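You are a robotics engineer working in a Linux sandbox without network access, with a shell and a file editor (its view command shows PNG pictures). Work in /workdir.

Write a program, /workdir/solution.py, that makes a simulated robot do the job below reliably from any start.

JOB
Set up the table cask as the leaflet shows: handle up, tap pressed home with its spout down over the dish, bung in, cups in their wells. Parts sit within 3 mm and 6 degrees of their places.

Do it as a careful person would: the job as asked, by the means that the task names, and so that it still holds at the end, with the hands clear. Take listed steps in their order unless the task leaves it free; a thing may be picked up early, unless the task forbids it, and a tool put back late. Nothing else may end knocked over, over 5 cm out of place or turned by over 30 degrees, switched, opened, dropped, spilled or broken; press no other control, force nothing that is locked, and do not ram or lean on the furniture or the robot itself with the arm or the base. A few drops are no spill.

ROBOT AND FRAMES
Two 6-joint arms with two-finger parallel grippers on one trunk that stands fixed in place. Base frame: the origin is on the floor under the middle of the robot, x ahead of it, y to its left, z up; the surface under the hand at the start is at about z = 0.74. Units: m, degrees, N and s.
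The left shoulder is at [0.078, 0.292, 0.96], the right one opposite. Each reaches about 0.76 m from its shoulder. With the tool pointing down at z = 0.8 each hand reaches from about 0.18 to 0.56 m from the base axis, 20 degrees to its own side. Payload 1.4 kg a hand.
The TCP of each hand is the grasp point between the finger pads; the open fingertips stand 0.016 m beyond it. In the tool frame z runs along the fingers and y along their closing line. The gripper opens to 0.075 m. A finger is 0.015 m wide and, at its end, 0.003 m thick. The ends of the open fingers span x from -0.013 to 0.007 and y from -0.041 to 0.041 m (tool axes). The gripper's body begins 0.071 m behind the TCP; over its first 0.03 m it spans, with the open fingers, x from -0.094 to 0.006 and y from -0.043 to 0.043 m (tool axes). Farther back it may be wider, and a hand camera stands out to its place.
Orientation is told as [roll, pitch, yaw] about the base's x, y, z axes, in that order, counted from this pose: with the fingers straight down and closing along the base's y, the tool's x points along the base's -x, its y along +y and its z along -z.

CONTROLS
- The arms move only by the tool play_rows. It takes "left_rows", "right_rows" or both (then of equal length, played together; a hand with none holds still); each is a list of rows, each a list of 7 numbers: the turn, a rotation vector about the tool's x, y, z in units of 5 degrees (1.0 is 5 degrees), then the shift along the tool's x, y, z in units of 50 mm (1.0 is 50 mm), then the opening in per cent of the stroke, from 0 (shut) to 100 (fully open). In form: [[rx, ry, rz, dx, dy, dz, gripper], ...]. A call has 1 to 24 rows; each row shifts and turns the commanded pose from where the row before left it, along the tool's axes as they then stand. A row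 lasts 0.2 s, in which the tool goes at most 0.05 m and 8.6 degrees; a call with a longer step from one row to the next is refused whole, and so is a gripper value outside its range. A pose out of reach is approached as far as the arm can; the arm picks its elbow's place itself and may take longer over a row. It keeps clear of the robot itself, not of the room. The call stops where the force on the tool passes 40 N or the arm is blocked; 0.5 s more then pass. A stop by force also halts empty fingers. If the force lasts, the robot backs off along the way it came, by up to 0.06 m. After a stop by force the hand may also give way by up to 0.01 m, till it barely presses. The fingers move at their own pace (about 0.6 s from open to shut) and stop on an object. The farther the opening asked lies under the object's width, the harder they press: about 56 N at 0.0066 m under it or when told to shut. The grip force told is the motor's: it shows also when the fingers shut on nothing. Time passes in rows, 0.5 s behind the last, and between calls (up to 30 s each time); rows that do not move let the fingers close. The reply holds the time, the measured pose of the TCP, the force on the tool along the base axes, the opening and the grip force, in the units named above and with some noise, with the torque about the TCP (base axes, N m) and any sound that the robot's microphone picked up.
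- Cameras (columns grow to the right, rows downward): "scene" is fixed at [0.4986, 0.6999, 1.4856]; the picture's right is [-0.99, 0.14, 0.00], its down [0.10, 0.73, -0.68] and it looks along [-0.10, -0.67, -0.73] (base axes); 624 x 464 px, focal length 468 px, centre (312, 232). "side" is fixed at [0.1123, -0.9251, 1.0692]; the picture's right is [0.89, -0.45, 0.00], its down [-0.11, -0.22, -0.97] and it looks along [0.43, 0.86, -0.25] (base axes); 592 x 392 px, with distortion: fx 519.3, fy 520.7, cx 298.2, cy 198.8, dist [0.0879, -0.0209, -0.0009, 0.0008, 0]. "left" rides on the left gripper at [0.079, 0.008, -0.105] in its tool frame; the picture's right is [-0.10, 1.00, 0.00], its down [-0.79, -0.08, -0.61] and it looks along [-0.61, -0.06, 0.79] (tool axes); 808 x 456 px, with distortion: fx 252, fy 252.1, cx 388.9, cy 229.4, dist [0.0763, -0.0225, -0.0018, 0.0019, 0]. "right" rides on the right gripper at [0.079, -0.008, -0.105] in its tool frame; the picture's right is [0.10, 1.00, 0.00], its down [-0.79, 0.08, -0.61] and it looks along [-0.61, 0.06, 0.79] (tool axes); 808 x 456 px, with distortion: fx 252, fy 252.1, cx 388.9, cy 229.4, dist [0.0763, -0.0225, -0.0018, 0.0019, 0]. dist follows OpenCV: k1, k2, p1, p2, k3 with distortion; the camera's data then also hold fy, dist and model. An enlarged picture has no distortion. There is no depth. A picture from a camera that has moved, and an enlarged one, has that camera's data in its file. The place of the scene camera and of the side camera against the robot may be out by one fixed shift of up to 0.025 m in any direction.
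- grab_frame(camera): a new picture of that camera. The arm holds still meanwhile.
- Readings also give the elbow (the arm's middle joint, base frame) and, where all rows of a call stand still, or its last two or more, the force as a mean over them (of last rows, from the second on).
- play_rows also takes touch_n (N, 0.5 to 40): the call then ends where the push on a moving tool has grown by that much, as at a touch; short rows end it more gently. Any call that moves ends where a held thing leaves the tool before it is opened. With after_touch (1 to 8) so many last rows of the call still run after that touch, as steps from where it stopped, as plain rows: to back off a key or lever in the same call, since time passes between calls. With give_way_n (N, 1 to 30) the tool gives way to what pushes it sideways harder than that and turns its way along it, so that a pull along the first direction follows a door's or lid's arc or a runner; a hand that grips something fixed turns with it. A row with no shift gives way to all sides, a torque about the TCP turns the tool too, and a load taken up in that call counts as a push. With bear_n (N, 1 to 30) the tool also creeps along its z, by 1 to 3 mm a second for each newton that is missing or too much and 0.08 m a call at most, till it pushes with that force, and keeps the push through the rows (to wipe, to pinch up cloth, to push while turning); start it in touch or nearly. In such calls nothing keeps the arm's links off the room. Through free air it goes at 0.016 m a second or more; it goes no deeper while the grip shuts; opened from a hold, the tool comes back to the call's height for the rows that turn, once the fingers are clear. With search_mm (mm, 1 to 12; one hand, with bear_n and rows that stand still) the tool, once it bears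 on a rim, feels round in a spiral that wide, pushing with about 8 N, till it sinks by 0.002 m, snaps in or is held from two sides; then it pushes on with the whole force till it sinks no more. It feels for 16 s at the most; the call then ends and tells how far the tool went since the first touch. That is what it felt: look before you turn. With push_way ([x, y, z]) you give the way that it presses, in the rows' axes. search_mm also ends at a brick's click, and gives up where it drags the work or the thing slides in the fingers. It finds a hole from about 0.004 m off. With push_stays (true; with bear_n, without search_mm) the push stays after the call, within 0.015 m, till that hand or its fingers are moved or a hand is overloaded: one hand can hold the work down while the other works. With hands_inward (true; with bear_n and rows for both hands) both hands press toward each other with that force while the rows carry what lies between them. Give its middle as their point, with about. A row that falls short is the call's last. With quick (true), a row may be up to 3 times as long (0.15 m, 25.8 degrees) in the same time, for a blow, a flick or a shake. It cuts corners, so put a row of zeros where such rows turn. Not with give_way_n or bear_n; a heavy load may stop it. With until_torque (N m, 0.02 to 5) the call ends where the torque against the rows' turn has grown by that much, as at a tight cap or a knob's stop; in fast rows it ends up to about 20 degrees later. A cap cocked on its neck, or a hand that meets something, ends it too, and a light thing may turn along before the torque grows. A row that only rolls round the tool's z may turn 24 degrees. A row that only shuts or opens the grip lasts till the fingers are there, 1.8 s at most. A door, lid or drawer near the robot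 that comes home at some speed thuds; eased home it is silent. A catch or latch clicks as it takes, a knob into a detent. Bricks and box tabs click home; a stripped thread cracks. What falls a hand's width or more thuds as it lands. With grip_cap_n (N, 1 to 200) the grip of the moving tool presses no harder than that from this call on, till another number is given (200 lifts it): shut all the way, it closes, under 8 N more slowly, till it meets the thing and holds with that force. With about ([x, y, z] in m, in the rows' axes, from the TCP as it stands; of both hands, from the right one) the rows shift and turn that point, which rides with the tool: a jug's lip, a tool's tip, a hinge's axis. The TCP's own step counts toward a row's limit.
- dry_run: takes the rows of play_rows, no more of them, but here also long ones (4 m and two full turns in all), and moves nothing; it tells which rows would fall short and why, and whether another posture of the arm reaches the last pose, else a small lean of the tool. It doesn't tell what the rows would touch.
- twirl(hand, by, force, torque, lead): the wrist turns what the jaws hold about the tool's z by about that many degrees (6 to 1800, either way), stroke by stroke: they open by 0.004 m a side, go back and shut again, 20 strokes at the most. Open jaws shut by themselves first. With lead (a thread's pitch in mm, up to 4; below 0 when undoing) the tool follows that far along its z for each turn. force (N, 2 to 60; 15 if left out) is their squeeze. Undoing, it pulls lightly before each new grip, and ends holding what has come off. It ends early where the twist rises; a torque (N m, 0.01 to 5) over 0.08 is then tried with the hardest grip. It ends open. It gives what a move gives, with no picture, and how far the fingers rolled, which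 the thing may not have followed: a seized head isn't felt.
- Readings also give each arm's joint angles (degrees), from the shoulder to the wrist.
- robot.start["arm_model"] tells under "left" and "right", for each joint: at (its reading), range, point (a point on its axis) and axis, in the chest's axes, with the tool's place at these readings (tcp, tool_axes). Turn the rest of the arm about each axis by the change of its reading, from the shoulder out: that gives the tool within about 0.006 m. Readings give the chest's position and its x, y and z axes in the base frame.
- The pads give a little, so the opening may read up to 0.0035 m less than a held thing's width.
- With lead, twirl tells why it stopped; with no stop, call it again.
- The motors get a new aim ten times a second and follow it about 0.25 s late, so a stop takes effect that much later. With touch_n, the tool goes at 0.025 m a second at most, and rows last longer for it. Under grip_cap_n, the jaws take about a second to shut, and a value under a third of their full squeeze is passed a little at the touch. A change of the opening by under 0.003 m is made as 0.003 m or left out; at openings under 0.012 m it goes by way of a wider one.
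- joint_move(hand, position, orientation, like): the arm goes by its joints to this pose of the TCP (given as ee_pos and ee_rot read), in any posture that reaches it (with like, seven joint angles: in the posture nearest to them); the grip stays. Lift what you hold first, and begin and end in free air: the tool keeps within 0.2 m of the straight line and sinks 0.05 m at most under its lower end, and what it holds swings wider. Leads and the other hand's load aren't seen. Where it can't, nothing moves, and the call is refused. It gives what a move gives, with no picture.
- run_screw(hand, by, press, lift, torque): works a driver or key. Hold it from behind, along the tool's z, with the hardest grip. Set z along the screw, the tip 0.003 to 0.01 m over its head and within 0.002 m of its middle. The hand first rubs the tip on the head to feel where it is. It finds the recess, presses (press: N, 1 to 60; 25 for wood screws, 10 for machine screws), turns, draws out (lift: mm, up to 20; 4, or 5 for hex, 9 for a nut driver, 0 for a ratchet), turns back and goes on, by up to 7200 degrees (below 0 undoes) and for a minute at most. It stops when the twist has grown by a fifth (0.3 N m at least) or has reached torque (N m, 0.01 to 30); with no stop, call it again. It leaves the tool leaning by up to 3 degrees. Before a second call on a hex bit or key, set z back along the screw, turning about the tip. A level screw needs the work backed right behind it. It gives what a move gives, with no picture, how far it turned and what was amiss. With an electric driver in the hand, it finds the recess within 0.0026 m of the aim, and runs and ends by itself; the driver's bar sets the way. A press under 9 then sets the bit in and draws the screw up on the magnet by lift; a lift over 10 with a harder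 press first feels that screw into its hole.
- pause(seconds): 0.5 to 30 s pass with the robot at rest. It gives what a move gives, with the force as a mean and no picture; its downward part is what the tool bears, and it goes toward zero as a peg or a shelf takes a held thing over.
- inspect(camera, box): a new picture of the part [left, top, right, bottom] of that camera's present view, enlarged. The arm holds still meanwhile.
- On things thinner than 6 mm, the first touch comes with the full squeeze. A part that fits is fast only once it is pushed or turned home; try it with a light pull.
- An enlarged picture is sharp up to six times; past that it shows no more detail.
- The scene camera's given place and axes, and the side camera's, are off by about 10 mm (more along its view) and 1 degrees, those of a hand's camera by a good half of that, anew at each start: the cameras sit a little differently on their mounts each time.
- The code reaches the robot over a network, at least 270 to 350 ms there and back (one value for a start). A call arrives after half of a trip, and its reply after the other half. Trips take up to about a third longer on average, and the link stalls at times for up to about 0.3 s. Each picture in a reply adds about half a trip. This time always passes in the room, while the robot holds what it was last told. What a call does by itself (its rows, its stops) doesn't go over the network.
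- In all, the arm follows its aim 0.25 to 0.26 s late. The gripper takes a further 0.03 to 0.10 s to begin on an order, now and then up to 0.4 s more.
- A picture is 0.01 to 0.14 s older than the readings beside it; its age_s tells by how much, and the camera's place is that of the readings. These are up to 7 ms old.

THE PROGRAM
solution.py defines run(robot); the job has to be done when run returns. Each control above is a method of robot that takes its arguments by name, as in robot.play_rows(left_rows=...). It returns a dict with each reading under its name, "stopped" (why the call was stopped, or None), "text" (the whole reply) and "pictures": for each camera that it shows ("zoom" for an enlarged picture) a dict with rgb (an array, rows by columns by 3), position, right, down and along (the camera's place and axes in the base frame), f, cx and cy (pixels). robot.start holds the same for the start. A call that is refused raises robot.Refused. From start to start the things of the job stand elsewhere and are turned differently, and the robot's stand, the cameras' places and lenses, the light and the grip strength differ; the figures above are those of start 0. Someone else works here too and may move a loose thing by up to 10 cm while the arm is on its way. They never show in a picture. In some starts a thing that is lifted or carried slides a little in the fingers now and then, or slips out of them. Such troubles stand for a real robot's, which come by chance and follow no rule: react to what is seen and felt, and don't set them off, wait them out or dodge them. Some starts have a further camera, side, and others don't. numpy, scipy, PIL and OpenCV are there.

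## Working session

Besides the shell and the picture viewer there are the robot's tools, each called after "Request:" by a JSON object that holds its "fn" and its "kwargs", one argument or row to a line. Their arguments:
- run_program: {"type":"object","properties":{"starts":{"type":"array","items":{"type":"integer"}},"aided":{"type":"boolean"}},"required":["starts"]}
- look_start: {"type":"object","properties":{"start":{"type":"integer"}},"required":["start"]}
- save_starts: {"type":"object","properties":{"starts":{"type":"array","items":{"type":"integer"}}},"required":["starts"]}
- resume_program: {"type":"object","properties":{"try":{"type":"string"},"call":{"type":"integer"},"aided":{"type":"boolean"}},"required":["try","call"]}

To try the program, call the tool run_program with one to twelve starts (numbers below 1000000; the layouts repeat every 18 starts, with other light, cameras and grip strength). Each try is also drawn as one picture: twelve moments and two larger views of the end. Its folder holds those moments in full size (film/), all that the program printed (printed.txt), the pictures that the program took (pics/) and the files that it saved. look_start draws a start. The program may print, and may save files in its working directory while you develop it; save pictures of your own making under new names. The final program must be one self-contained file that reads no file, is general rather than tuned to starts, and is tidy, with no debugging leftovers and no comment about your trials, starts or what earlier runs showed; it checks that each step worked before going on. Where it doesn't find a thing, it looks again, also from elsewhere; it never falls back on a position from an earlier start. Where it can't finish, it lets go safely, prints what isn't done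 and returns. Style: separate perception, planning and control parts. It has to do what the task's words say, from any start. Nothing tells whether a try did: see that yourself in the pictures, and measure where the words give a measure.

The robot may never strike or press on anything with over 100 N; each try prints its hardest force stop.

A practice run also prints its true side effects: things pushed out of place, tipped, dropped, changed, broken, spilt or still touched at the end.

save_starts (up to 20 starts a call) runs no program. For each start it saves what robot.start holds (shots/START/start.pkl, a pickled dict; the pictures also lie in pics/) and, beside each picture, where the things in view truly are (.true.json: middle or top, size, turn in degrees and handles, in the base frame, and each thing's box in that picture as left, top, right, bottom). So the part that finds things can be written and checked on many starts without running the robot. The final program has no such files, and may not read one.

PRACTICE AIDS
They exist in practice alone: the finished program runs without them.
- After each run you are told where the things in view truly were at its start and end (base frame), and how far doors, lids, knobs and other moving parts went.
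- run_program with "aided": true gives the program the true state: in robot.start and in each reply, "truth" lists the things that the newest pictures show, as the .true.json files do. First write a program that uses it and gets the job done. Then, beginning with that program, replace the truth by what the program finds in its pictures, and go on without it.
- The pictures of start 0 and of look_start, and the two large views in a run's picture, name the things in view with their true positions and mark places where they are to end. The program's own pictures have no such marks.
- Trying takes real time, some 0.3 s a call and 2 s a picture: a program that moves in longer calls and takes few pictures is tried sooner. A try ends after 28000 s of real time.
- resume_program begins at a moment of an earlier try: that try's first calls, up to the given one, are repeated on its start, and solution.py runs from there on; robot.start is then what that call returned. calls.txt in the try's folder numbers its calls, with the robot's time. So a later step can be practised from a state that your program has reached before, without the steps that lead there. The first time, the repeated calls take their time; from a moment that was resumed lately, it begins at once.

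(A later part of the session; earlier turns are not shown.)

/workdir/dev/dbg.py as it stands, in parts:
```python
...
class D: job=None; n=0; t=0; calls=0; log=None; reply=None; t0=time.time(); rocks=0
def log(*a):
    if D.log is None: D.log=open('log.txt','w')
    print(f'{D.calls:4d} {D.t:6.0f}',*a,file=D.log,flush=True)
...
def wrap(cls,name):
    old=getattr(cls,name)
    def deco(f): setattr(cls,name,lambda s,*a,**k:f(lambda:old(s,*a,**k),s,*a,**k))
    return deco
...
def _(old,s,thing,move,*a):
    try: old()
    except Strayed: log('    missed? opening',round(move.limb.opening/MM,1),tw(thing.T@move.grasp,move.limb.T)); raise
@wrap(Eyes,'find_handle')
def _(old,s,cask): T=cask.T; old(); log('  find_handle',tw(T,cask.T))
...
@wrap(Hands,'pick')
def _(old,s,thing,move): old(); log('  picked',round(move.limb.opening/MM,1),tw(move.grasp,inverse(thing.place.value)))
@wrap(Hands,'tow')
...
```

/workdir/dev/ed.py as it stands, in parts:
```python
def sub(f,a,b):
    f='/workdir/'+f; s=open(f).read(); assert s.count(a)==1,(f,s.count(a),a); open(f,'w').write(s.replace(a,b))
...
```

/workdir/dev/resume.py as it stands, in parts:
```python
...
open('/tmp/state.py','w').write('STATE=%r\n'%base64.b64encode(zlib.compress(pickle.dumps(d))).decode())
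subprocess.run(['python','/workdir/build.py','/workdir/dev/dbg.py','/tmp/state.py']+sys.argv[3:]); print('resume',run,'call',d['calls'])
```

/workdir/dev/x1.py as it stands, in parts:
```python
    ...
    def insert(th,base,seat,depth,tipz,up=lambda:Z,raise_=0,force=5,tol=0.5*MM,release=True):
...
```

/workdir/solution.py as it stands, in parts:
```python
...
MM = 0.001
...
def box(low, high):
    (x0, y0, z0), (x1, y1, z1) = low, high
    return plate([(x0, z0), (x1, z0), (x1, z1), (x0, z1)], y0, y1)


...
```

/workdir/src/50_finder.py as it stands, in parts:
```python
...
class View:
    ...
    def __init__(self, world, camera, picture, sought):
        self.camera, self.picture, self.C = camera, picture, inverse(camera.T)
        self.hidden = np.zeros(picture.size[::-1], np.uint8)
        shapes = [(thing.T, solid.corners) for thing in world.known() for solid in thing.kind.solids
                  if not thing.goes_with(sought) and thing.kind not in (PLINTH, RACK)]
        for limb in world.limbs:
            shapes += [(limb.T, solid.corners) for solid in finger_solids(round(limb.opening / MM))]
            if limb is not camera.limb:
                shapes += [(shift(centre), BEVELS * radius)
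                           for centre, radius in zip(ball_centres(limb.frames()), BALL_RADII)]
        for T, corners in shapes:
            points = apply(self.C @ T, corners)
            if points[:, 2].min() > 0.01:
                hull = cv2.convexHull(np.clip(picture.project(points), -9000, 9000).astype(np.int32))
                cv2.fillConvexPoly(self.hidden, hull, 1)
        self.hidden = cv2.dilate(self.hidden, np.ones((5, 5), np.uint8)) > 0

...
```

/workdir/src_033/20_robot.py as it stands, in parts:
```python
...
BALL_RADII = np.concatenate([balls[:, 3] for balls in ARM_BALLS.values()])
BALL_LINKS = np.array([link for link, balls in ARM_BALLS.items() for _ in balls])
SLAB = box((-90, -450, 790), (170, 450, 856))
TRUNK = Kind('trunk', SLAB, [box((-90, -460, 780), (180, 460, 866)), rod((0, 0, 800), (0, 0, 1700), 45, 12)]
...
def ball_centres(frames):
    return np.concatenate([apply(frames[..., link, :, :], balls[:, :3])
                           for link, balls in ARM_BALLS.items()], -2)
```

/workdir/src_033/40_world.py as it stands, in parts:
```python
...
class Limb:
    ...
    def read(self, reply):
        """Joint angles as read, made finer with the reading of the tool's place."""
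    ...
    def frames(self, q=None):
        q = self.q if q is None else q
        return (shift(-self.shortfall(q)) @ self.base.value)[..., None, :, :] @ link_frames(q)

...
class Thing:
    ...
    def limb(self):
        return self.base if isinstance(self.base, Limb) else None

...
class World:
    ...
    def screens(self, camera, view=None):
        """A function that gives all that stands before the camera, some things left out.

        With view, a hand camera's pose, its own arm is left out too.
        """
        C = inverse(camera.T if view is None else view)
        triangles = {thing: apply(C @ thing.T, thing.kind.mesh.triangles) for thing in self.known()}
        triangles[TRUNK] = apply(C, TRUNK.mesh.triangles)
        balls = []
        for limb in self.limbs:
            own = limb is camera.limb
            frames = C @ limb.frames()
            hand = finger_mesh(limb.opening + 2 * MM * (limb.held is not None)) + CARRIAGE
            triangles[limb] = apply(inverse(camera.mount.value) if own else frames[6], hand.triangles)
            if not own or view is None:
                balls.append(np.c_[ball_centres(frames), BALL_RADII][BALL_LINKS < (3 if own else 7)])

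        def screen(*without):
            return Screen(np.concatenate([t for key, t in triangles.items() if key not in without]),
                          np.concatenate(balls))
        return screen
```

```bash
cd /workdir; python - <<'EOF'
import sys; sys.path.insert(0,'dev')
from ed import sub
sub('src/40_world.py','''np.c_[ball_centres(frames), BALL_RADII][BALL_LINKS < (3 if own else 7)])''','''np.c_[ball_centres(frames), SHADOW_RADII][BALL_LINKS < (3 if own else 7)])''')
sub('src/20_robot.py','''SLAB = box(''','''SHADOW_RADII = BALL_RADII + 12 * MM * (BALL_LINKS < 3)
SLAB = box(''')
sub('src/50_finder.py','''zip(ball_centres(limb.frames()), BALL_RADII)]''','''zip(ball_centres(limb.frames()), SHADOW_RADII)]''')
sub('dev/dbg.py','''@wrap(Eyes,'find_handle')''','''@wrap(Arm,'jaws')
def _(old,s,opening,force=200):
    old()
    if force==FEELING_GRIP: D.soft=round(s.limb.opening/MM,1)
@wrap(Eyes,'find_handle')''')
sub('dev/dbg.py','''def _(old,s,thing,move): old(); log('  picked',round(move.limb.opening/MM,1),''','''def _(old,s,thing,move): D.soft=None; old(); log('  picked',D.soft,round(move.limb.opening/MM,1),''')
sub('dev/dbg.py','''log('    missed? opening',''','''log('    missed? soft',getattr(D,'soft',None),'want',round(move.width/MM,1),'opening',''')
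EOF
python build.py dev/dbg.py && python -c "import ast;ast.parse(open('solution.py').read())"; cat > dev/tr.sh <<'EOF'
#!/bin/bash
# tr.sh RUNNO : troubles of a batch
for d in /workdir/runs/$1_start*; do echo "== ${d##*start}"; grep "TROUBLE\|TRUTH\|SOUND\|STOPPED\|missed\|FETCH" $d/log.txt | grep -v "snap\|hand): the arm was blocked$" | sed 's/np.float64//g; s/array//g; s/  */ /g; s/; the commanded pose is now the measured one//' | cut -c1-150; done
EOF
chmod +x dev/tr.sh
```

```text
(no output)
```

Request:
{"fn": "run_program", "kwargs": {
  "starts": [58,59,60,61,62,63,64,65,66,67,68,69],
  "aided": true
}}

```text
start 58: the program ran to its end; ended at 1639 s after 700 calls; force stops 0; side effects: none; picture: runs/034_start58/film.png
truly, at the start (base frame, m): cask plinth middle [0.475, 0.111, 0.752], turned -88.0 degrees; cask saddle middle [0.546, 0.322, 0.789], turned -88.0 degrees; cask saddle middle [0.606, 0.324, 0.789], turned -88.0 degrees; table cask middle [0.487, -0.355, 0.816], turned -170.0 degrees; wooden bung middle [0.662, 0.451, 0.754], turned 48.0 degrees; drip dish middle [0.371, 0.382, 0.751], turned -53.0 degrees; tasting cup middle [0.53, -0.2, 0.763], turned -94.0 degrees; tasting cup middle [0.276, -0.125, 0.763], turned -11.0 degrees; tasting cup middle [0.438, -0.175, 0.763], turned 110.0 degrees; tasting cup middle [0.623, -0.1, 0.763], turned 138.0 degrees; brass tap middle [0.653, 0.116, 0.749], turned -8.0 degrees; tap block middle [0.45, 0.33, 0.75], turned -90.0 degrees; saddle rack middle [0.576, 0.323, 0.748], turned -88.0 degrees
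truly, at the end (base frame, m): cask plinth middle [0.475, 0.111, 0.752], turned -88.0 degrees; cask saddle middle [0.552, 0.113, 0.796], turned 91.0 degrees; cask saddle middle [0.467, 0.111, 0.796], turned 92.0 degrees; table cask middle [0.502, 0.112, 0.883], turned -88.0 degrees; wooden bung middle [0.546, 0.114, 0.93], turned 39.0 degrees; drip dish middle [0.4, 0.109, 0.764], turned -173.0 degrees; tasting cup middle [0.432, 0.208, 0.776], turned -96.0 degrees; tasting cup middle [0.437, 0.011, 0.776], turned -62.0 degrees; tasting cup middle [0.521, 0.211, 0.776], turned 122.0 degrees; tasting cup middle [0.527, 0.013, 0.776], turned 174.0 degrees; brass tap middle [0.411, 0.109, 0.844], turned -88.0 degrees
truly, parts that move: sixth cream game bead slides from 0 (shut) to 228 (open) mm: 0 at the start, 0 to 0 on the way, 0 at the end; sixth red game bead slides from 0 (shut) to 228 (open) mm: 0 at the start, 0 to 0 on the way, 0 at the end; fifth red game bead slides from 0 (shut) to 228 (open) mm: 0 at the start, 0 to 0 on the way, 0 at the end; fifth cream game bead slides from 0 (shut) to 228 (open) mm: 0 at the start, 0 to 0 on the way, 0 at the end
64 survey missing [] off: 
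95 towed saddle rack [-14.5 -12.8 -18.3] got [-13.  -10.  -18.3]
443 tap True at 28 N drift 1
The cask is set up.
700 errors sad 0.6/0.2 sad 0.4/0.2 dis 0.5/0.1 cas 1.6/0.6 tap 0.2/0.7 bun 0.2/0.2 cup 0.5/1.4 cup 0.4/0.1 cup 0.3/0.1 cup 0.4/0.0 troubles 0 t 1638 real 2847

start 59: the program ran to its end; ended at 1954 s after 909 calls; force stops 0; side effects: none; picture: runs/034_start59/film.png
truly, at the start (base frame, m): cask plinth middle [0.524, -0.149, 0.752], turned -95.0 degrees; cask saddle middle [0.559, 0.093, 0.789], turned -79.0 degrees; cask saddle middle [0.618, 0.104, 0.789], turned -79.0 degrees; table cask middle [0.599, -0.372, 0.816], turned -79.0 degrees; wooden bung middle [0.546, 0.274, 0.754], turned -76.0 degrees; drip dish middle [0.414, 0.23, 0.751], turned -144.0 degrees; tasting cup middle [0.253, -0.24, 0.763], turned 108.0 degrees; tasting cup middle [0.723, -0.444, 0.763], turned 83.0 degrees; tasting cup middle [0.356, -0.174, 0.763], turned -158.0 degrees; tasting cup middle [0.366, -0.564, 0.763], turned -83.0 degrees; brass tap middle [0.33, 0.136, 0.749], turned 64.0 degrees
truly, at the end (base frame, m): cask plinth middle [0.525, -0.138, 0.752], turned -106.0 degrees; cask saddle middle [0.599, -0.159, 0.796], turned -105.0 degrees; cask saddle middle [0.518, -0.136, 0.796], turned -106.0 degrees; table cask middle [0.552, -0.146, 0.883], turned -106.0 degrees; wooden bung middle [0.595, -0.159, 0.93], turned -142.0 degrees; drip dish middle [0.456, -0.118, 0.764], turned 150.0 degrees; tasting cup middle [0.513, -0.033, 0.776], turned 164.0 degrees; tasting cup middle [0.547, -0.246, 0.776], turned 123.0 degrees; tasting cup middle [0.6, -0.057, 0.776], turned -152.0 degrees; tasting cup middle [0.46, -0.222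, 0.776], turned -26.0 degrees; brass tap middle [0.465, -0.121, 0.843], turned -106.0 degrees
truly, parts that move: sixth red game bead slides from 0 (shut) to 228 (open) mm: 0 at the start, 0 to 0 on the way, 0 at the end; fifth red game bead slides from 0 (shut) to 228 (open) mm: 0 at the start, 0 to 0 on the way, 0 at the end; fifth cream game bead slides from 0 (shut) to 228 (open) mm: 0 at the start, 0 to 0 on the way, 0 at the end; fourth red game bead slides from 0 (shut) to 228 (open) mm: 0 at the start, 0 to 0 on the way, 0 at the end
50 survey missing [] off: 
86 towed plinth [ -0.4  -0.2 -12. ] got [-10.1   1.7 -10.7]
505 tap True at 19 N drift 3
The cask is set up.
909 errors sad 0.4/0.4 sad 0.4/0.1 dis 0.5/0.2 cas 1.2/0.2 tap 0.4/0.3 bun 0.2/0.1 cup 0.1/0.0 cup 0.3/0.2 cup 0.1/1.3 cup 0.6/0.1 troubles 1 t 1954 real 3054

start 60: the program ran to its end; ended at 2372 s after 1009 calls; force stops 0; side effects: none; picture: runs/034_start60/film.png
truly, at the start (base frame, m): cask plinth middle [0.57, 0.164, 0.752], turned -93.0 degrees; cask saddle middle [0.595, 0.38, 0.789], turned -90.0 degrees; cask saddle middle [0.655, 0.38, 0.789], turned -90.0 degrees; table cask middle [0.635, -0.127, 0.816], turned 85.0 degrees; wooden bung middle [0.39, 0.339, 0.754], turned -132.0 degrees; drip dish middle [0.478, 0.545, 0.751], turned -121.0 degrees; tasting cup middle [0.355, 0.169, 0.763], turned -112.0 degrees; tasting cup middle [0.558, -0.278, 0.763], turned -3.0 degrees; tasting cup middle [0.477, -0.135, 0.763], turned -16.0 degrees; tasting cup middle [0.298, -0.14, 0.763], turned -113.0 degrees; brass tap middle [0.417, 0.438, 0.749], turned 170.0 degrees; tap block middle [0.5, 0.38, 0.75], turned -90.0 degrees; saddle rack middle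 [0.625, 0.38, 0.748], turned -90.0 degrees
truly, at the end (base frame, m): cask plinth middle [0.547, 0.134, 0.752], turned -71.0 degrees; cask saddle middle [0.66, 0.176, 0.766], turned 101.0 degrees; cask saddle middle [0.54, 0.132, 0.796], turned 110.0 degrees; table cask middle [0.361, -0.005, 0.811], turned -114.0 degrees; wooden bung middle [0.39, 0.339, 0.754], turned -132.0 degrees; drip dish middle [0.478, 0.111, 0.764], turned -169.0 degrees; tasting cup middle [0.562, 0.243, 0.776], turned -88.0 degrees; tasting cup middle [0.542, 0.028, 0.776], turned 48.0 degrees; tasting cup middle [0.626, 0.058, 0.776], turned -22.0 degrees; tasting cup middle [0.476, 0.213, 0.776], turned -68.0 degrees; brass tap middle [0.284, 0.037, 0.765], turned -114.0 degrees
truly, parts that move: sixth red game bead slides from 0 (shut) to 228 (open) mm: 0 at the start, 0 to 0 on the way, 0 at the end; sixth cream game bead slides from 0 (shut) to 228 (open) mm: 0 at the start, 0 to 0 on the way, 0 at the end; fifth red game bead slides from 0 (shut) to 228 (open) mm: 0 at the start, 0 to 0 on the way, 0 at the end; fifth cream game bead slides from 0 (shut) to 228 (open) mm: 0 at the start, 0 to 0 on the way, 0 at the end
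55 survey missing [] off: 
92 towed plinth [ 29.2 -25.7  23. ] got [ 31.1 -22.   22.7]
119 towed saddle rack [  0.9   0.4 -23.1] got [ -0.5   3.6 -22.4]
554 tap True at 22 N drift 14
Not in place: saddle, cask, bung
1009 errors sad 0.1/0.1 sad 0.4/0.4 dis 0.6/0.3 cas 270.3/44.7 tap 0.1/1.5 bun 153.4/9.8 cup 0.4/0.2 cup 0.3/0.3 cup 0.6/0.1 cup 0.4/0.2 troubles 8 t 2372 real 4225

start 61: the program ran to its end; ended at 2054 s after 887 calls; force stops 0; side effects: none; picture: runs/034_start61/film.png
truly, at the start (base frame, m): cask plinth middle [0.477, 0.088, 0.752], turned -177.0 degrees; cask saddle middle [0.578, 0.303, 0.789], turned -92.0 degrees; cask saddle middle [0.638, 0.301, 0.789], turned -92.0 degrees; table cask middle [0.624, -0.105, 0.816], turned -90.0 degrees; wooden bung middle [0.488, 0.452, 0.754], turned 164.0 degrees; drip dish middle [0.384, 0.403, 0.751], turned -9.0 degrees; tasting cup middle [0.507, -0.195, 0.763], turned -7.0 degrees; tasting cup middle [0.419, -0.106, 0.763], turned 161.0 degrees; tasting cup middle [0.658, -0.218, 0.763], turned -63.0 degrees; tasting cup middle [0.688, 0.006, 0.763], turned 33.0 degrees; brass tap middle [0.329, 0.277, 0.749], turned 167.0 degrees; tap block middle [0.5, 0.33, 0.75], turned -90.0 degrees; saddle rack middle [0.608, 0.302, 0.748], turned -92.0 degrees
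truly, at the end (base frame, m): cask plinth middle [0.463, 0.094, 0.752], turned 164.0 degrees; cask saddle middle [0.442, 0.02, 0.796], turned 164.0 degrees; cask saddle middle [0.465, 0.101, 0.796], turned 164.0 degrees; table cask middle [0.455, 0.066, 0.883], turned 164.0 degrees; wooden bung middle [0.443, 0.024, 0.93], turned 28.0 degrees; drip dish middle [0.484, 0.165, 0.764], turned 65.0 degrees; tasting cup middle [0.355, 0.072, 0.776], turned 3.0 degrees; tasting cup middle [0.568, 0.107, 0.776], turned 56.0 degrees; tasting cup middle [0.379, 0.159, 0.776], turned -37.0 degrees; tasting cup middle [0.543, 0.019, 0.776], turned 82.0 degrees; brass tap middle [0.48, 0.153, 0.843], turned 164.0 degrees
79 survey missing [] off: 
117 towed plinth [ 19.4  -0.4 -17.9] got [ 14.2  -5.  -18.1]
143 towed saddle rack [-17.4   0.2 -23. ] got [-15.9  -2.5 -23.9]
514 tap True at 25 N drift 2
The cask is set up.
887 errors sad 0.6/0.1 sad 0.5/0.6 dis 0.3/0.2 cas 0.9/0.4 tap 0.2/0.3 bun 0.2/0.4 cup 0.3/0.1 cup 0.3/0.1 cup 0.5/0.2 cup 0.3/0.2 troubles 3 t 2054 real 3673

start 62: the program ran to its end; ended at 2424 s after 963 calls; force stops 0; side effects: none; picture: runs/034_start62/film.png
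truly, at the start (base frame, m): cask plinth middle [0.479, -0.049, 0.752], turned -88.0 degrees; cask saddle middle [0.532, 0.185, 0.789], turned -89.0 degrees; cask saddle middle [0.592, 0.186, 0.789], turned -89.0 degrees; table cask middle [0.596, -0.266, 0.816], turned -100.0 degrees; wooden bung middle [0.385, 0.118, 0.754], turned -160.0 degrees; drip dish middle [0.376, 0.321, 0.751], turned -23.0 degrees; tasting cup middle [0.398, -0.375, 0.763], turned 139.0 degrees; tasting cup middle [0.658, -0.394, 0.763], turned 53.0 degrees; tasting cup middle [0.483, -0.379, 0.763], turned -13.0 degrees; tasting cup middle [0.478, -0.229, 0.763], turned 176.0 degrees; brass tap middle [0.662, 0.023, 0.749], turned -90.0 degrees; tap block middle [0.45, 0.18, 0.75], turned -90.0 degrees; saddle rack middle [0.562, 0.186, 0.748], turned -89.0 degrees
truly, at the end (base frame, m): cask plinth middle [0.479, -0.049, 0.752], turned -88.0 degrees; cask saddle middle [0.557, -0.047, 0.796], turned -88.0 degrees; cask saddle middle [0.472, -0.049, 0.796], turned -88.0 degrees; table cask middle [0.508, -0.048, 0.883], turned -89.0 degrees; wooden bung middle [0.553, -0.046, 0.93], turned 157.0 degrees; drip dish middle [0.405, -0.051, 0.764], turned -63.0 degrees; tasting cup middle [0.442, -0.148, 0.776], turned -140.0 degrees; tasting cup middle [0.436, 0.047, 0.776], turned 69.0 degrees; tasting cup middle [0.526, 0.05, 0.776], turned -44.0 degrees; tasting cup middle [0.532, -0.145, 0.776], turned -135.0 degrees; brass tap middle [0.418, -0.05, 0.843], turned -89.0 degrees
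truly, parts that move: sixth red game bead slides from 0 (shut) to 228 (open) mm: 0 at the start, 0 to 0 on the way, 0 at the end; sixth cream game bead slides from 0 (shut) to 228 (open) mm: 0 at the start, 0 to 0 on the way, 0 at the end; fifth red game bead slides from 0 (shut) to 228 (open) mm: 0 at the start, 0 to 0 on the way, 0 at the end; fifth cream game bead slides from 0 (shut) to 228 (open) mm: 0 at the start, 0 to 0 on the way, 0 at the end
80 survey missing [] off:  tap block 122
113 towed saddle rack [ 0.2  0.4 18. ] got [-0.3 -1.2 18.1]
675 tap True at 19 N drift 9
The cask is set up.
963 errors sad 0.7/0.3 sad 0.2/0.3 dis 0.7/0.2 cas 0.5/0.4 tap 0.1/1.6 bun 0.2/0.2 cup 0.2/0.0 cup 0.3/0.0 cup 0.5/0.1 cup 0.3/0.1 troubles 5 t 2424 real 3869

start 63: the program ran to its end; ended at 1623 s after 745 calls; force stops 0; side effects: none; picture: runs/034_start63/film.png
truly, at the start (base frame, m): cask plinth middle [0.5, 0.06, 0.752], turned -90.0 degrees; cask saddle middle [0.547, 0.296, 0.789], turned -91.0 degrees; cask saddle middle [0.607, 0.296, 0.789], turned -91.0 degrees; table cask middle [0.599, -0.197, 0.816], turned -107.0 degrees; wooden bung middle [0.307, 0.221, 0.754], turned -87.0 degrees; drip dish middle [0.517, 0.45, 0.751], turned 42.0 degrees; tasting cup middle [0.576, -0.32, 0.763], turned -95.0 degrees; tasting cup middle [0.363, -0.176, 0.763], turned 69.0 degrees; tasting cup middle [0.47, -0.232, 0.763], turned -17.0 degrees; tasting cup middle [0.652, -0.046, 0.763], turned 74.0 degrees; brass tap middle [0.315, 0.094, 0.749], turned -45.0 degrees; tap block middle [0.45, 0.28, 0.75], turned -90.0 degrees; saddle rack middle [0.577, 0.296, 0.748], turned -91.0 degrees
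truly, at the end (base frame, m): cask plinth middle [0.5, 0.06, 0.752], turned -90.0 degrees; cask saddle middle [0.577, 0.06, 0.796], turned -90.0 degrees; cask saddle middle [0.493, 0.06, 0.796], turned -90.0 degrees; table cask middle [0.53, 0.06, 0.883], turned -90.0 degrees; wooden bung middle [0.573, 0.061, 0.93], turned -16.0 degrees; drip dish middle [0.426, 0.06, 0.764], turned -7.0 degrees; tasting cup middle [0.46, 0.158, 0.776], turned -86.0 degrees; tasting cup middle [0.55, 0.158, 0.776], turned 99.0 degrees; tasting cup middle [0.46, -0.038, 0.776], turned 15.0 degrees; tasting cup middle [0.55, -0.037, 0.776], turned 84.0 degrees; brass tap middle [0.439, 0.06, 0.843], turned -90.0 degrees
55 survey missing [] off: 
87 towed saddle rack [ 13.7 -13.1  17.8] got [13.2 -9.8 18.2]
396 tap True at 22 N drift 5
The cask is set up.
745 errors sad 0.6/0.1 sad 0.4/0.2 dis 0.5/0.2 cas 0.7/0.1 tap 0.3/0.6 bun 0.2/0.3 cup 0.3/0.3 cup 0.2/0.1 cup 0.2/0.2 cup 0.3/0.2 troubles 1 t 1623 real 2809

start 64: the program ran to its end; ended at 2631 s after 1090 calls; force stops 0; side effects: none; picture: runs/034_start64/film.png
truly, at the start (base frame, m): cask plinth middle [0.528, 0.112, 0.752], turned -175.0 degrees; cask saddle middle [0.535, 0.316, 0.789], turned -83.0 degrees; cask saddle middle [0.594, 0.323, 0.789], turned -83.0 degrees; table cask middle [0.535, -0.13, 0.816], turned -83.0 degrees; wooden bung middle [0.656, 0.334, 0.754], turned -107.0 degrees; drip dish middle [0.338, 0.429, 0.751], turned -129.0 degrees; tasting cup middle [0.366, -0.213, 0.763], turned -81.0 degrees; tasting cup middle [0.331, -0.112, 0.763], turned 93.0 degrees; tasting cup middle [0.327, 0.158, 0.763], turned 165.0 degrees; tasting cup middle [0.513, -0.297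, 0.763], turned 107.0 degrees; brass tap middle [0.497, 0.472, 0.749], turned -124.0 degrees; tap block middle [0.45, 0.33, 0.75], turned -90.0 degrees
truly, at the end (base frame, m): cask plinth middle [0.493, 0.115, 0.752], turned 167.0 degrees; cask saddle middle [0.476, 0.039, 0.796], turned -13.0 degrees; cask saddle middle [0.495, 0.122, 0.796], turned -13.0 degrees; table cask middle [0.487, 0.086, 0.883], turned 168.0 degrees; wooden bung middle [0.477, 0.044, 0.93], turned -178.0 degrees; drip dish middle [0.509, 0.186, 0.764], turned 47.0 degrees; tasting cup middle [0.386, 0.087, 0.776], turned -121.0 degrees; tasting cup middle [0.597, 0.134, 0.776], turned 100.0 degrees; tasting cup middle [0.577, 0.044, 0.776], turned -165.0 degrees; tasting cup middle [0.406, 0.175, 0.776], turned 164.0 degrees; brass tap middle [0.506, 0.175, 0.843], turned 168.0 degrees
58 survey missing [] off: 
103 towed plinth [ 41.8 -70.9 -17.4] got [ 39.4 -74.  -16.9]
125 towed saddle rack [ 0.8  0.8 18.1] got [ 0.1  1.3 17.4]
803 tap True at 28 N drift 2
The cask is set up.
1090 errors sad 0.7/0.2 sad 0.5/0.5 dis 0.2/0.2 cas 0.5/0.4 tap 0.1/0.3 bun 0.2/0.0 cup 0.4/0.1 cup 0.4/0.5 cup 0.4/0.2 cup 0.3/0.1 troubles 4 t 2631 real 4675

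start 65: the program ran to its end; ended at 1797 s after 798 calls; force stops 0; side effects: none; picture: runs/034_start65/film.png
truly, at the start (base frame, m): cask plinth middle [0.451, 0.183, 0.752], turned -180.0 degrees; cask saddle middle [0.534, 0.401, 0.789], turned -85.0 degrees; cask saddle middle [0.593, 0.406, 0.789], turned -85.0 degrees; table cask middle [0.577, -0.051, 0.816], turned -94.0 degrees; wooden bung middle [0.354, 0.506, 0.754], turned -81.0 degrees; drip dish middle [0.571, 0.549, 0.751], turned -71.0 degrees; tasting cup middle [0.54, -0.195, 0.763], turned 50.0 degrees; tasting cup middle [0.437, -0.083, 0.763], turned 89.0 degrees; tasting cup middle [0.42, -0.182, 0.763], turned 22.0 degrees; tasting cup middle [0.318, -0.098, 0.763], turned 92.0 degrees; brass tap middle [0.313, 0.437, 0.749], turned 139.0 degrees; tap block middle [0.45, 0.38, 0.75], turned -90.0 degrees; saddle rack middle [0.564, 0.404, 0.748], turned -85.0 degrees
truly, at the end (base frame, m): cask plinth middle [0.454, 0.184, 0.752], turned 170.0 degrees; cask saddle middle [0.44, 0.107, 0.796], turned 170.0 degrees; cask saddle middle [0.455, 0.191, 0.796], turned 170.0 degrees; table cask middle [0.449, 0.155, 0.883], turned 170.0 degrees; wooden bung middle [0.441, 0.111, 0.93], turned -171.0 degrees; drip dish middle [0.467, 0.256, 0.764], turned -96.0 degrees; tasting cup middle [0.364, 0.241, 0.776], turned 81.0 degrees; tasting cup middle [0.542, 0.117, 0.776], turned 112.0 degrees; tasting cup middle [0.349, 0.152, 0.776], turned 2.0 degrees; tasting cup middle [0.557, 0.207, 0.776], turned 140.0 degrees; brass tap middle [0.464, 0.244, 0.843], turned 170.0 degrees
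61 survey missing [] off: 
93 towed plinth [  0.4  -0.8 -12. ] got [ -2.5  -0.8 -10.4]
118 towed saddle rack [ -1.6  -1.4 -22.8] got [ -0.1   1.4 -22.5]
492 tap True at 22 N drift 7
The cask is set up.
798 errors sad 0.6/0.2 sad 0.2/0.3 dis 0.4/0.3 cas 0.6/0.2 tap 0.2/4.1 bun 0.4/0.8 cup 0.3/0.1 cup 0.3/0.3 cup 0.3/0.0 cup 0.2/0.2 troubles 2 t 1797 real 3231

start 66: the program ran to its end; ended at 2248 s after 1005 calls; force stops 0; side effects: none; picture: runs/034_start66/film.png
truly, at the start (base frame, m): cask plinth middle [0.517, 0.091, 0.752], turned -97.0 degrees; cask saddle middle [0.551, 0.355, 0.789], turned -112.0 degrees; cask saddle middle [0.607, 0.333, 0.789], turned -112.0 degrees; table cask middle [0.459, -0.173, 0.816], turned 6.0 degrees; wooden bung middle [0.284, 0.245, 0.754], turned 22.0 degrees; drip dish middle [0.615, 0.504, 0.751], turned -64.0 degrees; tasting cup middle [0.345, -0.115, 0.763], turned -47.0 degrees; tasting cup middle [0.357, -0.241, 0.763], turned -95.0 degrees; tasting cup middle [0.628, -0.283, 0.763], turned 40.0 degrees; tasting cup middle [0.508, -0.32, 0.763], turned -77.0 degrees; brass tap middle [0.452, 0.467, 0.749], turned -112.0 degrees; tap block middle [0.45, 0.33, 0.75], turned -90.0 degrees; saddle rack middle [0.579, 0.344, 0.748], turned -112.0 degrees
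truly, at the end (base frame, m): cask plinth middle [0.517, 0.091, 0.752], turned -97.0 degrees; cask saddle middle [0.594, 0.082, 0.796], turned 83.0 degrees; cask saddle middle [0.51, 0.092, 0.796], turned 83.0 degrees; table cask middle [0.547, 0.088, 0.883], turned -97.0 degrees; wooden bung middle [0.59, 0.082, 0.93], turned 85.0 degrees; drip dish middle [0.446, 0.1, 0.764], turned -99.0 degrees; tasting cup middle [0.578, 0.183, 0.776], turned -37.0 degrees; tasting cup middle [0.489, 0.193, 0.776], turned -49.0 degrees; tasting cup middle [0.555, -0.012, 0.776], turned 83.0 degrees; brass tap middle [0.457, 0.099, 0.843], turned -97.0 degrees
truly, parts that move: fourth red game bead slides from 0 (shut) to 228 (open) mm: 0 at the start, 0 to 0 on the way, 0 at the end
59 survey missing [] off: 
435 tap False at 34 N drift 26
686 tap True at 31 N drift 8
The cask is set up.
1005 errors sad 0.7/0.1 sad 0.3/0.5 dis 0.3/0.1 cas 0.6/0.2 tap 0.2/0.5 bun 0.4/0.2 cup 0.3/0.1 cup 0.2/0.6 cup 0.4/0.1 cup 0.3/0.1 troubles 2 t 2248 real 3470

start 67: the program ran to its end; ended at 1788 s after 799 calls; force stops 0; side effects: none; picture: runs/034_start67/film.png
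truly, at the start (base frame, m): cask plinth middle [0.503, 0.014, 0.752], turned -94.0 degrees; cask saddle middle [0.545, 0.23, 0.789], turned -90.0 degrees; cask saddle middle [0.605, 0.23, 0.789], turned -90.0 degrees; table cask middle [0.486, -0.217, 0.816], turned 95.0 degrees; wooden bung middle [0.301, 0.183, 0.754], turned -6.0 degrees; drip dish middle [0.532, 0.389, 0.751], turned -158.0 degrees; tasting cup middle [0.358, -0.349, 0.763], turned -92.0 degrees; tasting cup middle [0.452, -0.359, 0.763], turned 91.0 degrees; tasting cup middle [0.517, -0.383, 0.763], turned 2.0 degrees; tasting cup middle [0.312, -0.133, 0.763], turned -166.0 degrees; brass tap middle [0.302, -0.005, 0.749], turned -85.0 degrees; tap block middle [0.45, 0.23, 0.75], turned -90.0 degrees; saddle rack middle [0.575, 0.23, 0.748], turned -90.0 degrees
truly, at the end (base frame, m): cask plinth middle [0.503, 0.014, 0.752], turned -94.0 degrees; cask saddle middle [0.581, 0.01, 0.796], turned -94.0 degrees; cask saddle middle [0.496, 0.015, 0.796], turned -94.0 degrees; table cask middle [0.531, 0.013, 0.883], turned -93.0 degrees; wooden bung middle [0.576, 0.01, 0.93], turned -72.0 degrees; drip dish middle [0.43, 0.019, 0.764], turned 146.0 degrees; tasting cup middle [0.469, 0.115, 0.776], turned -140.0 degrees; tasting cup middle [0.547, -0.087, 0.776], turned 156.0 degrees; tasting cup middle [0.456, -0.082, 0.776], turned 55.0 degrees; tasting cup middle [0.559, 0.109, 0.776], turned -146.0 degrees; brass tap middle [0.441, 0.018, 0.843], turned -93.0 degrees
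65 survey missing [] off: 
97 towed saddle rack [-0.2 -0.6 18.1] got [-1.7  2.3 18.4]
444 tap True at 25 N drift 15
The cask is set up.
799 errors sad 0.5/0.5 sad 0.6/0.1 dis 0.6/0.1 cas 0.8/0.3 tap 0.2/0.3 bun 0.7/0.3 cup 0.4/0.0 cup 0.3/0.2 cup 0.3/0.2 cup 0.3/0.3 troubles 0 t 1787 real 3028

start 68: the program ran to its end; ended at 2190 s after 913 calls; force stops 0; side effects: none; picture: runs/034_start68/film.png
truly, at the start (base frame, m): cask plinth middle [0.541, 0.08, 0.752], turned -1.0 degrees; cask saddle middle [0.529, 0.318, 0.789], turned -96.0 degrees; cask saddle middle [0.589, 0.312, 0.789], turned -96.0 degrees; table cask middle [0.598, -0.143, 0.816], turned 92.0 degrees; wooden bung middle [0.341, -0.05, 0.754], turned -31.0 degrees; drip dish middle [0.327, 0.216, 0.751], turned -77.0 degrees; tasting cup middle [0.511, -0.274, 0.763], turned -146.0 degrees; tasting cup middle [0.605, -0.376, 0.763], turned 151.0 degrees; tasting cup middle [0.287, -0.251, 0.763], turned 136.0 degrees; tasting cup middle [0.354, -0.109, 0.763], turned 88.0 degrees; brass tap middle [0.288, 0.1, 0.749], turned 176.0 degrees; tap block middle [0.45, 0.28, 0.75], turned -90.0 degrees; saddle rack middle [0.559, 0.315, 0.748], turned -96.0 degrees
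truly, at the end (base frame, m): cask plinth middle [0.504, 0.074, 0.752], turned 12.0 degrees; cask saddle middle [0.487, 0.15, 0.796], turned 12.0 degrees; cask saddle middle [0.505, 0.067, 0.796], turned 12.0 degrees; table cask middle [0.497, 0.103, 0.883], turned 12.0 degrees; wooden bung middle [0.488, 0.146, 0.93], turned -12.0 degrees; drip dish middle [0.518, 0.002, 0.764], turned 65.0 degrees; tasting cup middle [0.608, 0.055, 0.776], turned -41.0 degrees; tasting cup middle [0.416, 0.015, 0.776], turned -159.0 degrees; tasting cup middle [0.398, 0.103, 0.776], turned 174.0 degrees; tasting cup middle [0.589, 0.145, 0.776], turned 51.0 degrees; brass tap middle [0.516, 0.015, 0.843], turned 12.0 degrees
truly, parts that move: fourth cream game bead slides from 0 (shut) to 228 (open) mm: 0 at the start, 0 to 0 on the way, 0 at the end; fourth red game bead slides from 0 (shut) to 228 (open) mm: 0 at the start, 0 to 0 on the way, 0 at the end
58 survey missing [] off: 
95 towed plinth [-38.2  -0.4  12.1] got [-36.5  -6.3  12.8]
121 towed saddle rack [-0.6 -1.2 23. ] got [ 0.8 -3.  22.9]
559 tap True at 22 N drift 4
The cask is set up.
913 errors sad 0.8/0.4 sad 0.3/0.4 dis 0.6/0.2 cas 0.8/0.3 tap 0.2/2.3 bun 0.3/0.2 cup 0.5/0.0 cup 0.3/0.2 cup 0.4/0.1 cup 0.4/0.1 troubles 1 t 2190 real 3837

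start 69: the program ran to its end; ended at 1681 s after 748 calls; force stops 0; side effects: none; picture: runs/034_start69/film.png
truly, at the start (base frame, m): cask plinth middle [0.424, -0.024, 0.752], turned 179.0 degrees; cask saddle middle [0.527, 0.167, 0.789], turned -88.0 degrees; cask saddle middle [0.587, 0.169, 0.789], turned -88.0 degrees; table cask middle [0.594, -0.286, 0.816], turned -137.0 degrees; wooden bung middle [0.523, 0.392, 0.754], turned 88.0 degrees; drip dish middle [0.496, 0.325, 0.751], turned 76.0 degrees; tasting cup middle [0.439, -0.217, 0.763], turned -120.0 degrees; tasting cup middle [0.622, 0.01, 0.763], turned -162.0 degrees; tasting cup middle [0.439, -0.411, 0.763], turned 11.0 degrees; tasting cup middle [0.579, -0.428, 0.763], turned 151.0 degrees; brass tap middle [0.368, 0.19, 0.749], turned 44.0 degrees; tap block middle [0.45, 0.18, 0.75], turned -90.0 degrees
truly, at the end (base frame, m): cask plinth middle [0.424, -0.024, 0.752], turned 179.0 degrees; cask saddle middle [0.424, -0.017, 0.796], turned 0.0 degrees; cask saddle middle [0.423, -0.101, 0.796], turned -1.0 degrees; table cask middle [0.424, -0.052, 0.883], turned 179.0 degrees; wooden bung middle [0.423, -0.096, 0.93], turned -9.0 degrees; drip dish middle [0.425, 0.05, 0.764], turned 48.0 degrees; tasting cup middle [0.523, -0.075, 0.776], turned -96.0 degrees; tasting cup middle [0.522, 0.016, 0.776], turned 157.0 degrees; tasting cup middle [0.326, 0.016, 0.776], turned 64.0 degrees; tasting cup middle [0.325, -0.074, 0.776], turned -154.0 degrees; brass tap middle [0.425, 0.038, 0.843], turned 179.0 degrees
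truly, parts that move: sixth red game bead slides from 0 (shut) to 228 (open) mm: 0 at the start, 0 to 0 on the way, 0 at the end
48 survey missing [] off: 
81 towed saddle rack [ 0.3  0.6 12. ] got [ 2.3  3.6 11.6]
429 tap True at 25 N drift 11
The cask is set up.
747 errors sad 0.1/0.2 sad 0.5/0.5 dis 0.5/0.3 cas 0.3/0.2 tap 0.2/2.0 bun 0.2/0.5 cup 0.3/0.1 cup 0.6/0.8 cup 0.5/0.1 cup 0.5/0.1 troubles 1 t 1680 real 2725
```

```bash
cd /workdir; dev/tr.sh 034
```

```text
== 58
 95 186 FETCH tap [0.653 0.115 0.749]
== 59
 716 1575 TRUTH tasting cup [ 0.623 -0.436 0.763] off [-100. 8. 1.]
 721 1575 missed? soft None want 43.0 opening 59.4 [ 2.2 -3. -49.2 0.4 0.1 0.2]
 721 1575 TROUBLE the cup is not where it was @ ['pick', 'grasp', 'see']
 732 1575 TRUTH tasting cup [ 0.623 -0.436 0.763] off [257. 128. -0.]
 732 1575 TRUTH tasting cup [ 0.366 -0.564 0.763] off [-0. -0. -0.]
 733 1575 TRUTH tasting cup [ 0.623 -0.436 0.763] off [257. 128. -0.]
 733 1575 TRUTH tasting cup [ 0.366 -0.564 0.763] off [-0. -0. -0.]
 735 1575 TRUTH tasting cup [ 0.623 -0.436 0.763] off [257. 128. -0.]
 735 1575 TRUTH tasting cup [ 0.366 -0.564 0.763] off [-0. -0. -0.]
 736 1575 TRUTH tasting cup [ 0.623 -0.436 0.763] off [257. 128. -0.]
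 736 1575 TRUTH tasting cup [ 0.366 -0.564 0.763] off [-0. -0. -0.]
 738 1575 TRUTH tasting cup [ 0.623 -0.436 0.763] off [257. 128. -0.]
 738 1575 TRUTH tasting cup [ 0.366 -0.564 0.763] off [-0. -0. -0.]
 739 1575 TRUTH tasting cup [ 0.623 -0.436 0.763] off [257. 128. -0.]
 739 1575 TRUTH tasting cup [ 0.366 -0.564 0.763] off [-0. -0. -0.]
 743 1575 TRUTH tasting cup [ 0.623 -0.436 0.763] off [257. 128. -0.]
 743 1575 TRUTH tasting cup [ 0.366 -0.564 0.763] off [-0. -0. -0.]
 744 1575 TRUTH tasting cup [ 0.623 -0.436 0.763] off [257. 128. -0.]
 744 1575 TRUTH tasting cup [ 0.366 -0.564 0.763] off [-0. -0. -0.]
 748 1575 TRUTH tasting cup [ 0.623 -0.436 0.763] off [4. 0. 1.]
== 60
 314 719 TROUBLE the cask has slid in the fingers @ ['run', 'enter', 'check_grip']
 405 923 TROUBLE the tap is not where it was @ ['bring', 'pick', 'see']
 432 992 TROUBLE the tap has slid in the fingers @ ['run', 'approach', 'check_grip']
 560 1347 TRUTH cask saddle [0.633 0.164 0.798] off [16. 6. 2.]
 564 1347 TRUTH cask saddle [0.633 0.164 0.798] off [ 2. -0. 3.]
 570 1347 FETCH cask [0.585 0.146 0.881]
 594 1432 TROUBLE the cask has slid in the fingers @ ['empty_hands', 'put_down', 'check_grip']
 598 1437 FETCH cask [0.33 0.042 0.84 ]
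 610 1466 TROUBLE no way to bring the saddle @ ['attempt', 'fill', 'bring']
 610 1466 TROUBLE no way to bring the saddle @ ['attempt', 'fill', 'bring']
 610 1466 TROUBLE no way to bring the saddle @ ['attempt', 'fill', 'bring']
 731 1735 TROUBLE the saddle is not where it was @ ['run', 'check', 'see']
 743 1758 TRUTH cask saddle [0.64 0.166 0.795] off [23. 8. -1.]
 768 1802 TRUTH cask saddle [0.64 0.166 0.795] off [102. 36. -1.]
 768 1802 TRUTH cask saddle [0.54 0.132 0.796] off [ 2. 2. -0.]
 769 1802 TRUTH cask saddle [0.64 0.166 0.795] off [102. 36. -1.]
 769 1802 TRUTH cask saddle [0.54 0.132 0.796] off [ 2. 2. -0.]
 778 1835 TRUTH cask saddle [0.64 0.166 0.795] off [102. 36. -1.]
 778 1835 TRUTH cask saddle [0.54 0.132 0.796] off [ 2. 2. -0.]
 779 1835 TRUTH cask saddle [0.64 0.166 0.795] off [102. 36. -1.]
 779 1835 TRUTH cask saddle [0.54 0.132 0.796] off [ 2. 2. -0.]
 780 1835 TRUTH cask saddle [0.64 0.166 0.795] off [102. 36. -1.]
 780 1835 TRUTH cask saddle [0.54 0.132 0.796] off [ 2. 2. -0.]
 782 1835 TRUTH cask saddle [0.64 0.166 0.795] off [102. 36. -1.]
 782 1835 TRUTH cask saddle [0.54 0.132 0.796] off [ 2. 2. -0.]
 783 1835 TRUTH cask saddle [0.64 0.166 0.795] off [102. 36. -1.]
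 783 1835 TRUTH cask saddle [0.54 0.132 0.796] off [ 2. 2. -0.]
 784 1835 TRUTH cask saddle [0.64 0.166 0.795] off [102. 36. -1.]
 784 1835 TRUTH cask saddle [0.54 0.132 0.796] off [ 2. 2. -0.]
 786 1835 TRUTH cask saddle [0.64 0.166 0.795] off [102. 36. -1.]
 786 1835 TRUTH cask saddle [0.54 0.132 0.796] off [ 2. 2. -0.]
 787 1835 TRUTH cask saddle [0.64 0.166 0.795] off [102. 36. -1.]
 787 1835 TRUTH cask saddle [0.54 0.132 0.796] off [ 2. 2. -0.]
 788 1835 TRUTH cask saddle [0.64 0.166 0.795] off [102. 36. -1.]
 788 1835 TRUTH cask saddle [0.54 0.132 0.796] off [ 2. 2. -0.]
 796 1866 TRUTH cask saddle [0.64 0.166 0.795] off [102. 36. -1.]
 796 1866 TRUTH cask saddle [0.54 0.132 0.796] off [ 2. 2. -0.]
 798 1866 TRUTH cask saddle [0.64 0.166 0.795] off [102. 36. -1.]
 798 1866 TRUTH cask saddle [0.54 0.132 0.796] off [ 2. 2. -0.]
 799 1866 TRUTH cask saddle [0.64 0.166 0.795] off [102. 36. -1.]
 799 1866 TRUTH cask saddle [0.54 0.132 0.796] off [ 2. 2. -0.]
 818 1930 TRUTH cask saddle [0.64 0.166 0.795] off [102. 36. -1.]
 818 1930 TRUTH cask saddle [0.54 0.132 0.796] off [ 2. 2. -0.]
 819 1930 TRUTH cask saddle [0.64 0.166 0.795] off [102. 36. -1.]
 819 1930 TRUTH cask saddle [0.54 0.132 0.796] off [ 2. 2. -0.]
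 836 1988 TRUTH cask saddle [0.64 0.166 0.795] off [102. 36. -1.]
 836 1988 TRUTH cask saddle [0.54 0.132 0.796] off [ 2. 2. -0.]
 838 1988 TRUTH cask saddle [0.64 0.166 0.795] off [102. 36. -1.]
 838 1988 TRUTH cask saddle [0.54 0.132 0.796] off [ 2. 2. -0.]
 846 2016 TRUTH cask saddle [0.64 0.166 0.795] off [102. 36. -1.]
 846 2016 TRUTH cask saddle [0.54 0.132 0.796] off [ 2. 2. -0.]
 848 2016 TRUTH cask saddle [0.64 0.166 0.795] off [102. 36. -1.]
 848 2016 TRUTH cask saddle [0.54 0.132 0.796] off [ 2. 2. -0.]
 850 2016 TRUTH cask saddle [0.64 0.166 0.795] off [102. 36. -1.]
 850 2016 TRUTH cask saddle [0.54 0.132 0.796] off [ 2. 2. -0.]
 859 2049 TRUTH cask saddle [0.64 0.166 0.795] off [102. 36. -1.]
 859 2049 TRUTH cask saddle [0.54 0.132 0.796] off [ 2. 2. -0.]
 860 2049 TRUTH cask saddle [0.64 0.166 0.795] off [102. 36. -1.]
 860 2049 TRUTH cask saddle [0.54 0.132 0.796] off [ 2. 2. -0.]
 861 2049 TRUTH cask saddle [0.64 0.166 0.795] off [102. 36. -1.]
 861 2049 TRUTH cask saddle [0.54 0.132 0.796] off [ 2. 2. -0.]
 882 2115 TRUTH cask saddle [0.64 0.166 0.795] off [102. 36. -1.]
 882 2115 TRUTH cask saddle [0.54 0.132 0.796] off [ 2. 2. -0.]
 883 2115 TRUTH cask saddle [0.64 0.166 0.795] off [102. 36. -1.]
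 883 2115 TRUTH cask saddle [0.54 0.132 0.796] off [ 2. 2. -0.]
 894 2148 TRUTH cask saddle [0.64 0.166 0.795] off [102. 36. -1.]
 894 2148 TRUTH cask saddle [0.54 0.132 0.796] off [ 2. 2. -0.]
 895 2148 TRUTH cask saddle [0.64 0.166 0.795] off [102. 36. -1.]
 895 2148 TRUTH cask saddle [0.54 0.132 0.796] off [ 2. 2. -0.]
== 61
 378 836 STOPPED play_rows row 2 (left hand): the held thing left the tool
 379 837 TROUBLE stopped in row 2 (left hand): the held thing left the tool @ ['grasp', 'jaws', 'play']
 385 851 TRUTH brass tap [0.326 0.241 0.749] off [ -4. -34. -3.]
 390 851 missed? soft None want 49.0 opening 65.4 [ 2.2 -0.9 -50. 0.3 0.6 -0. ]
 390 851 TROUBLE the tap is not where it was @ ['pick', 'grasp', 'see']
 399 851 TRUTH brass tap [0.326 0.241 0.749] off [3. 5. 2.]
 539 1219 TRUTH wooden bung [0.551 0.429 0.751] off [ 65. -22. -3.]
 544 1219 missed? soft None want 22.0 opening 37.8 [-12.4 0.5 -46.8 -0.2 0.9 0. ]
 544 1219 TROUBLE the bung is not where it was @ ['pick', 'grasp', 'see']
 553 1219 TRUTH wooden bung [0.551 0.429 0.751] off [3. 1. 1.]
== 62
 90 195 TRUTH tap block [0.45 0.18 0.75] off [-120. 20. 1.]
 113 233 FETCH tap [0.664 0.027 0.748]
 127 286 TRUTH brass tap [0.657 0.013 0.793] off [ -7. -15. 8.]
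 132 286 TROUBLE the tap is not where it was @ ['fetch', 'pick', 'see']
 313 719 TROUBLE the cask has slid in the fingers @ ['bring', 'put_down', 'check_grip']
 384 909 TRUTH brass tap [0.419 0.462 0.749] off [-3. -5. 1.]
 499 1204 STOPPED play_rows row 12 (left hand): the held thing left the tool
 499 1204 SOUND heard: thud
 500 1206 TROUBLE stopped in row 12 (left hand): the held thing left the tool @ ['go', 'follow', 'play']
 519 1214 TROUBLE no way to bring the tap @ ['attempt', 'fill', 'bring']
 519 1214 TROUBLE no way to bring the tap @ ['attempt', 'fill', 'bring']
== 63
 621 1398 TRUTH tasting cup [ 0.473 -0.162 0.763] off [ 7. 65. 0.]
 626 1398 missed? soft None want 43.0 opening 60.3 [-16.5 0.1 -49.6 -0.1 0.1 0. ]
 626 1398 TROUBLE the cup is not where it was @ ['pick', 'grasp', 'see']
 632 1398 TRUTH tasting cup [ 0.473 -0.162 0.763] off [ 3. -5. -2.]
== 64
 68 138 TRUTH cask plinth [0.538 0.045 0.752] off [ 10. -69. -0.]
 71 138 missed? soft None want 13.5 opening 29.2 [ -1.8 1.6 -52.5 -0.3 -0.5 -0.2]
 71 138 TROUBLE the plinth is not where it was @ ['tow', 'grasp', 'see']
 77 138 TRUTH cask plinth [0.538 0.045 0.752] off [ 0. -1. 1.]
 173 386 TRUTH cask saddle [0.593 0.331 0.81 ] off [ 0. -1. -14.]
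 177 395 TRUTH cask saddle [0.492 0.123 0.83 ] off [ 0. -2. -1.]
 445 1072 STOPPED play_rows row 13 (left hand): the held thing left the tool
 446 1073 TROUBLE stopped in row 13 (left hand): the held thing left the tool @ ['go', 'follow', 'play']
 520 1252 TROUBLE the tap has slid in the fingers @ ['run', 'enter', 'check_grip']
 593 1429 TROUBLE out of reach @ ['run', 'push_home', 'angles_for']
== 65
 132 301 STOPPED play_rows row 19 (left hand): the held thing left the tool
 133 302 TROUBLE stopped in row 19 (left hand): the held thing left the tool @ ['go', 'follow', 'play']
 143 304 TRUTH cask saddle [0.457 0.155 0.806] off [-134. -237. 17.]
 143 304 TRUTH cask saddle [0.594 0.396 0.789] off [3. 4. 0.]
 144 304 TRUTH cask saddle [0.457 0.155 0.806] off [-134. -237. 17.]
 144 304 TRUTH cask saddle [0.594 0.396 0.789] off [3. 4. 0.]
 325 738 TROUBLE the cask has slid in the fingers @ ['run', 'approach', 'check_grip']
== 66
 267 578 TRUTH table cask [ 0.46 -0.188 0.854] off [ 0. 13. -2.]
 433 943 TRUTH table cask [0.572 0.084 0.885] off [10. 3. 2.]
 435 943 TROUBLE the cask gives way @ ['fill', 'bring', 'run']
 442 958 TRUTH cask saddle [0.588 0.083 0.797] off [-11. 6. 2.]
 442 958 TRUTH table cask [0.551 0.087 0.883] off [-21. 7. -1.]
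 449 966 TRUTH cask saddle [0.588 0.083 0.797] off [1. 4. 1.]
 452 966 FETCH cask [0.551 0.083 0.883]
 459 1003 TRUTH table cask [0.551 0.087 0.883] off [-0. 4. 0.]
 498 1120 TRUTH brass tap [ 0.255 -0.41 0.749] off [-21. 1. -14.]
 501 1120 TROUBLE the tap is not where it was @ ['empty_hands', 'put_down', 'see']
 507 1120 TRUTH brass tap [ 0.255 -0.41 0.749] off [1. 7. 1.]
== 67
 469 1026 FETCH cask [0.541 0.011 0.882]
== 68
 408 939 TROUBLE the tap cannot be lined up @ ['bring', 'run', 'enter']
== 69
 277 632 TROUBLE the arm does not follow @ ['approach', 'travel', 'go']
 279 634 TRUTH table cask [ 0.417 -0.056 0.952] off [ 16. -10. 4.]
 279 634 TRUTH brass tap [0.388 0.169 0.749] off [ 12. -13. -3.]
 293 634 TRUTH brass tap [0.388 0.169 0.749] off [-4. 4. 0.]
 297 654 TRUTH table cask [ 0.426 -0.047 0.908] off [-2. 5. -1.]
```

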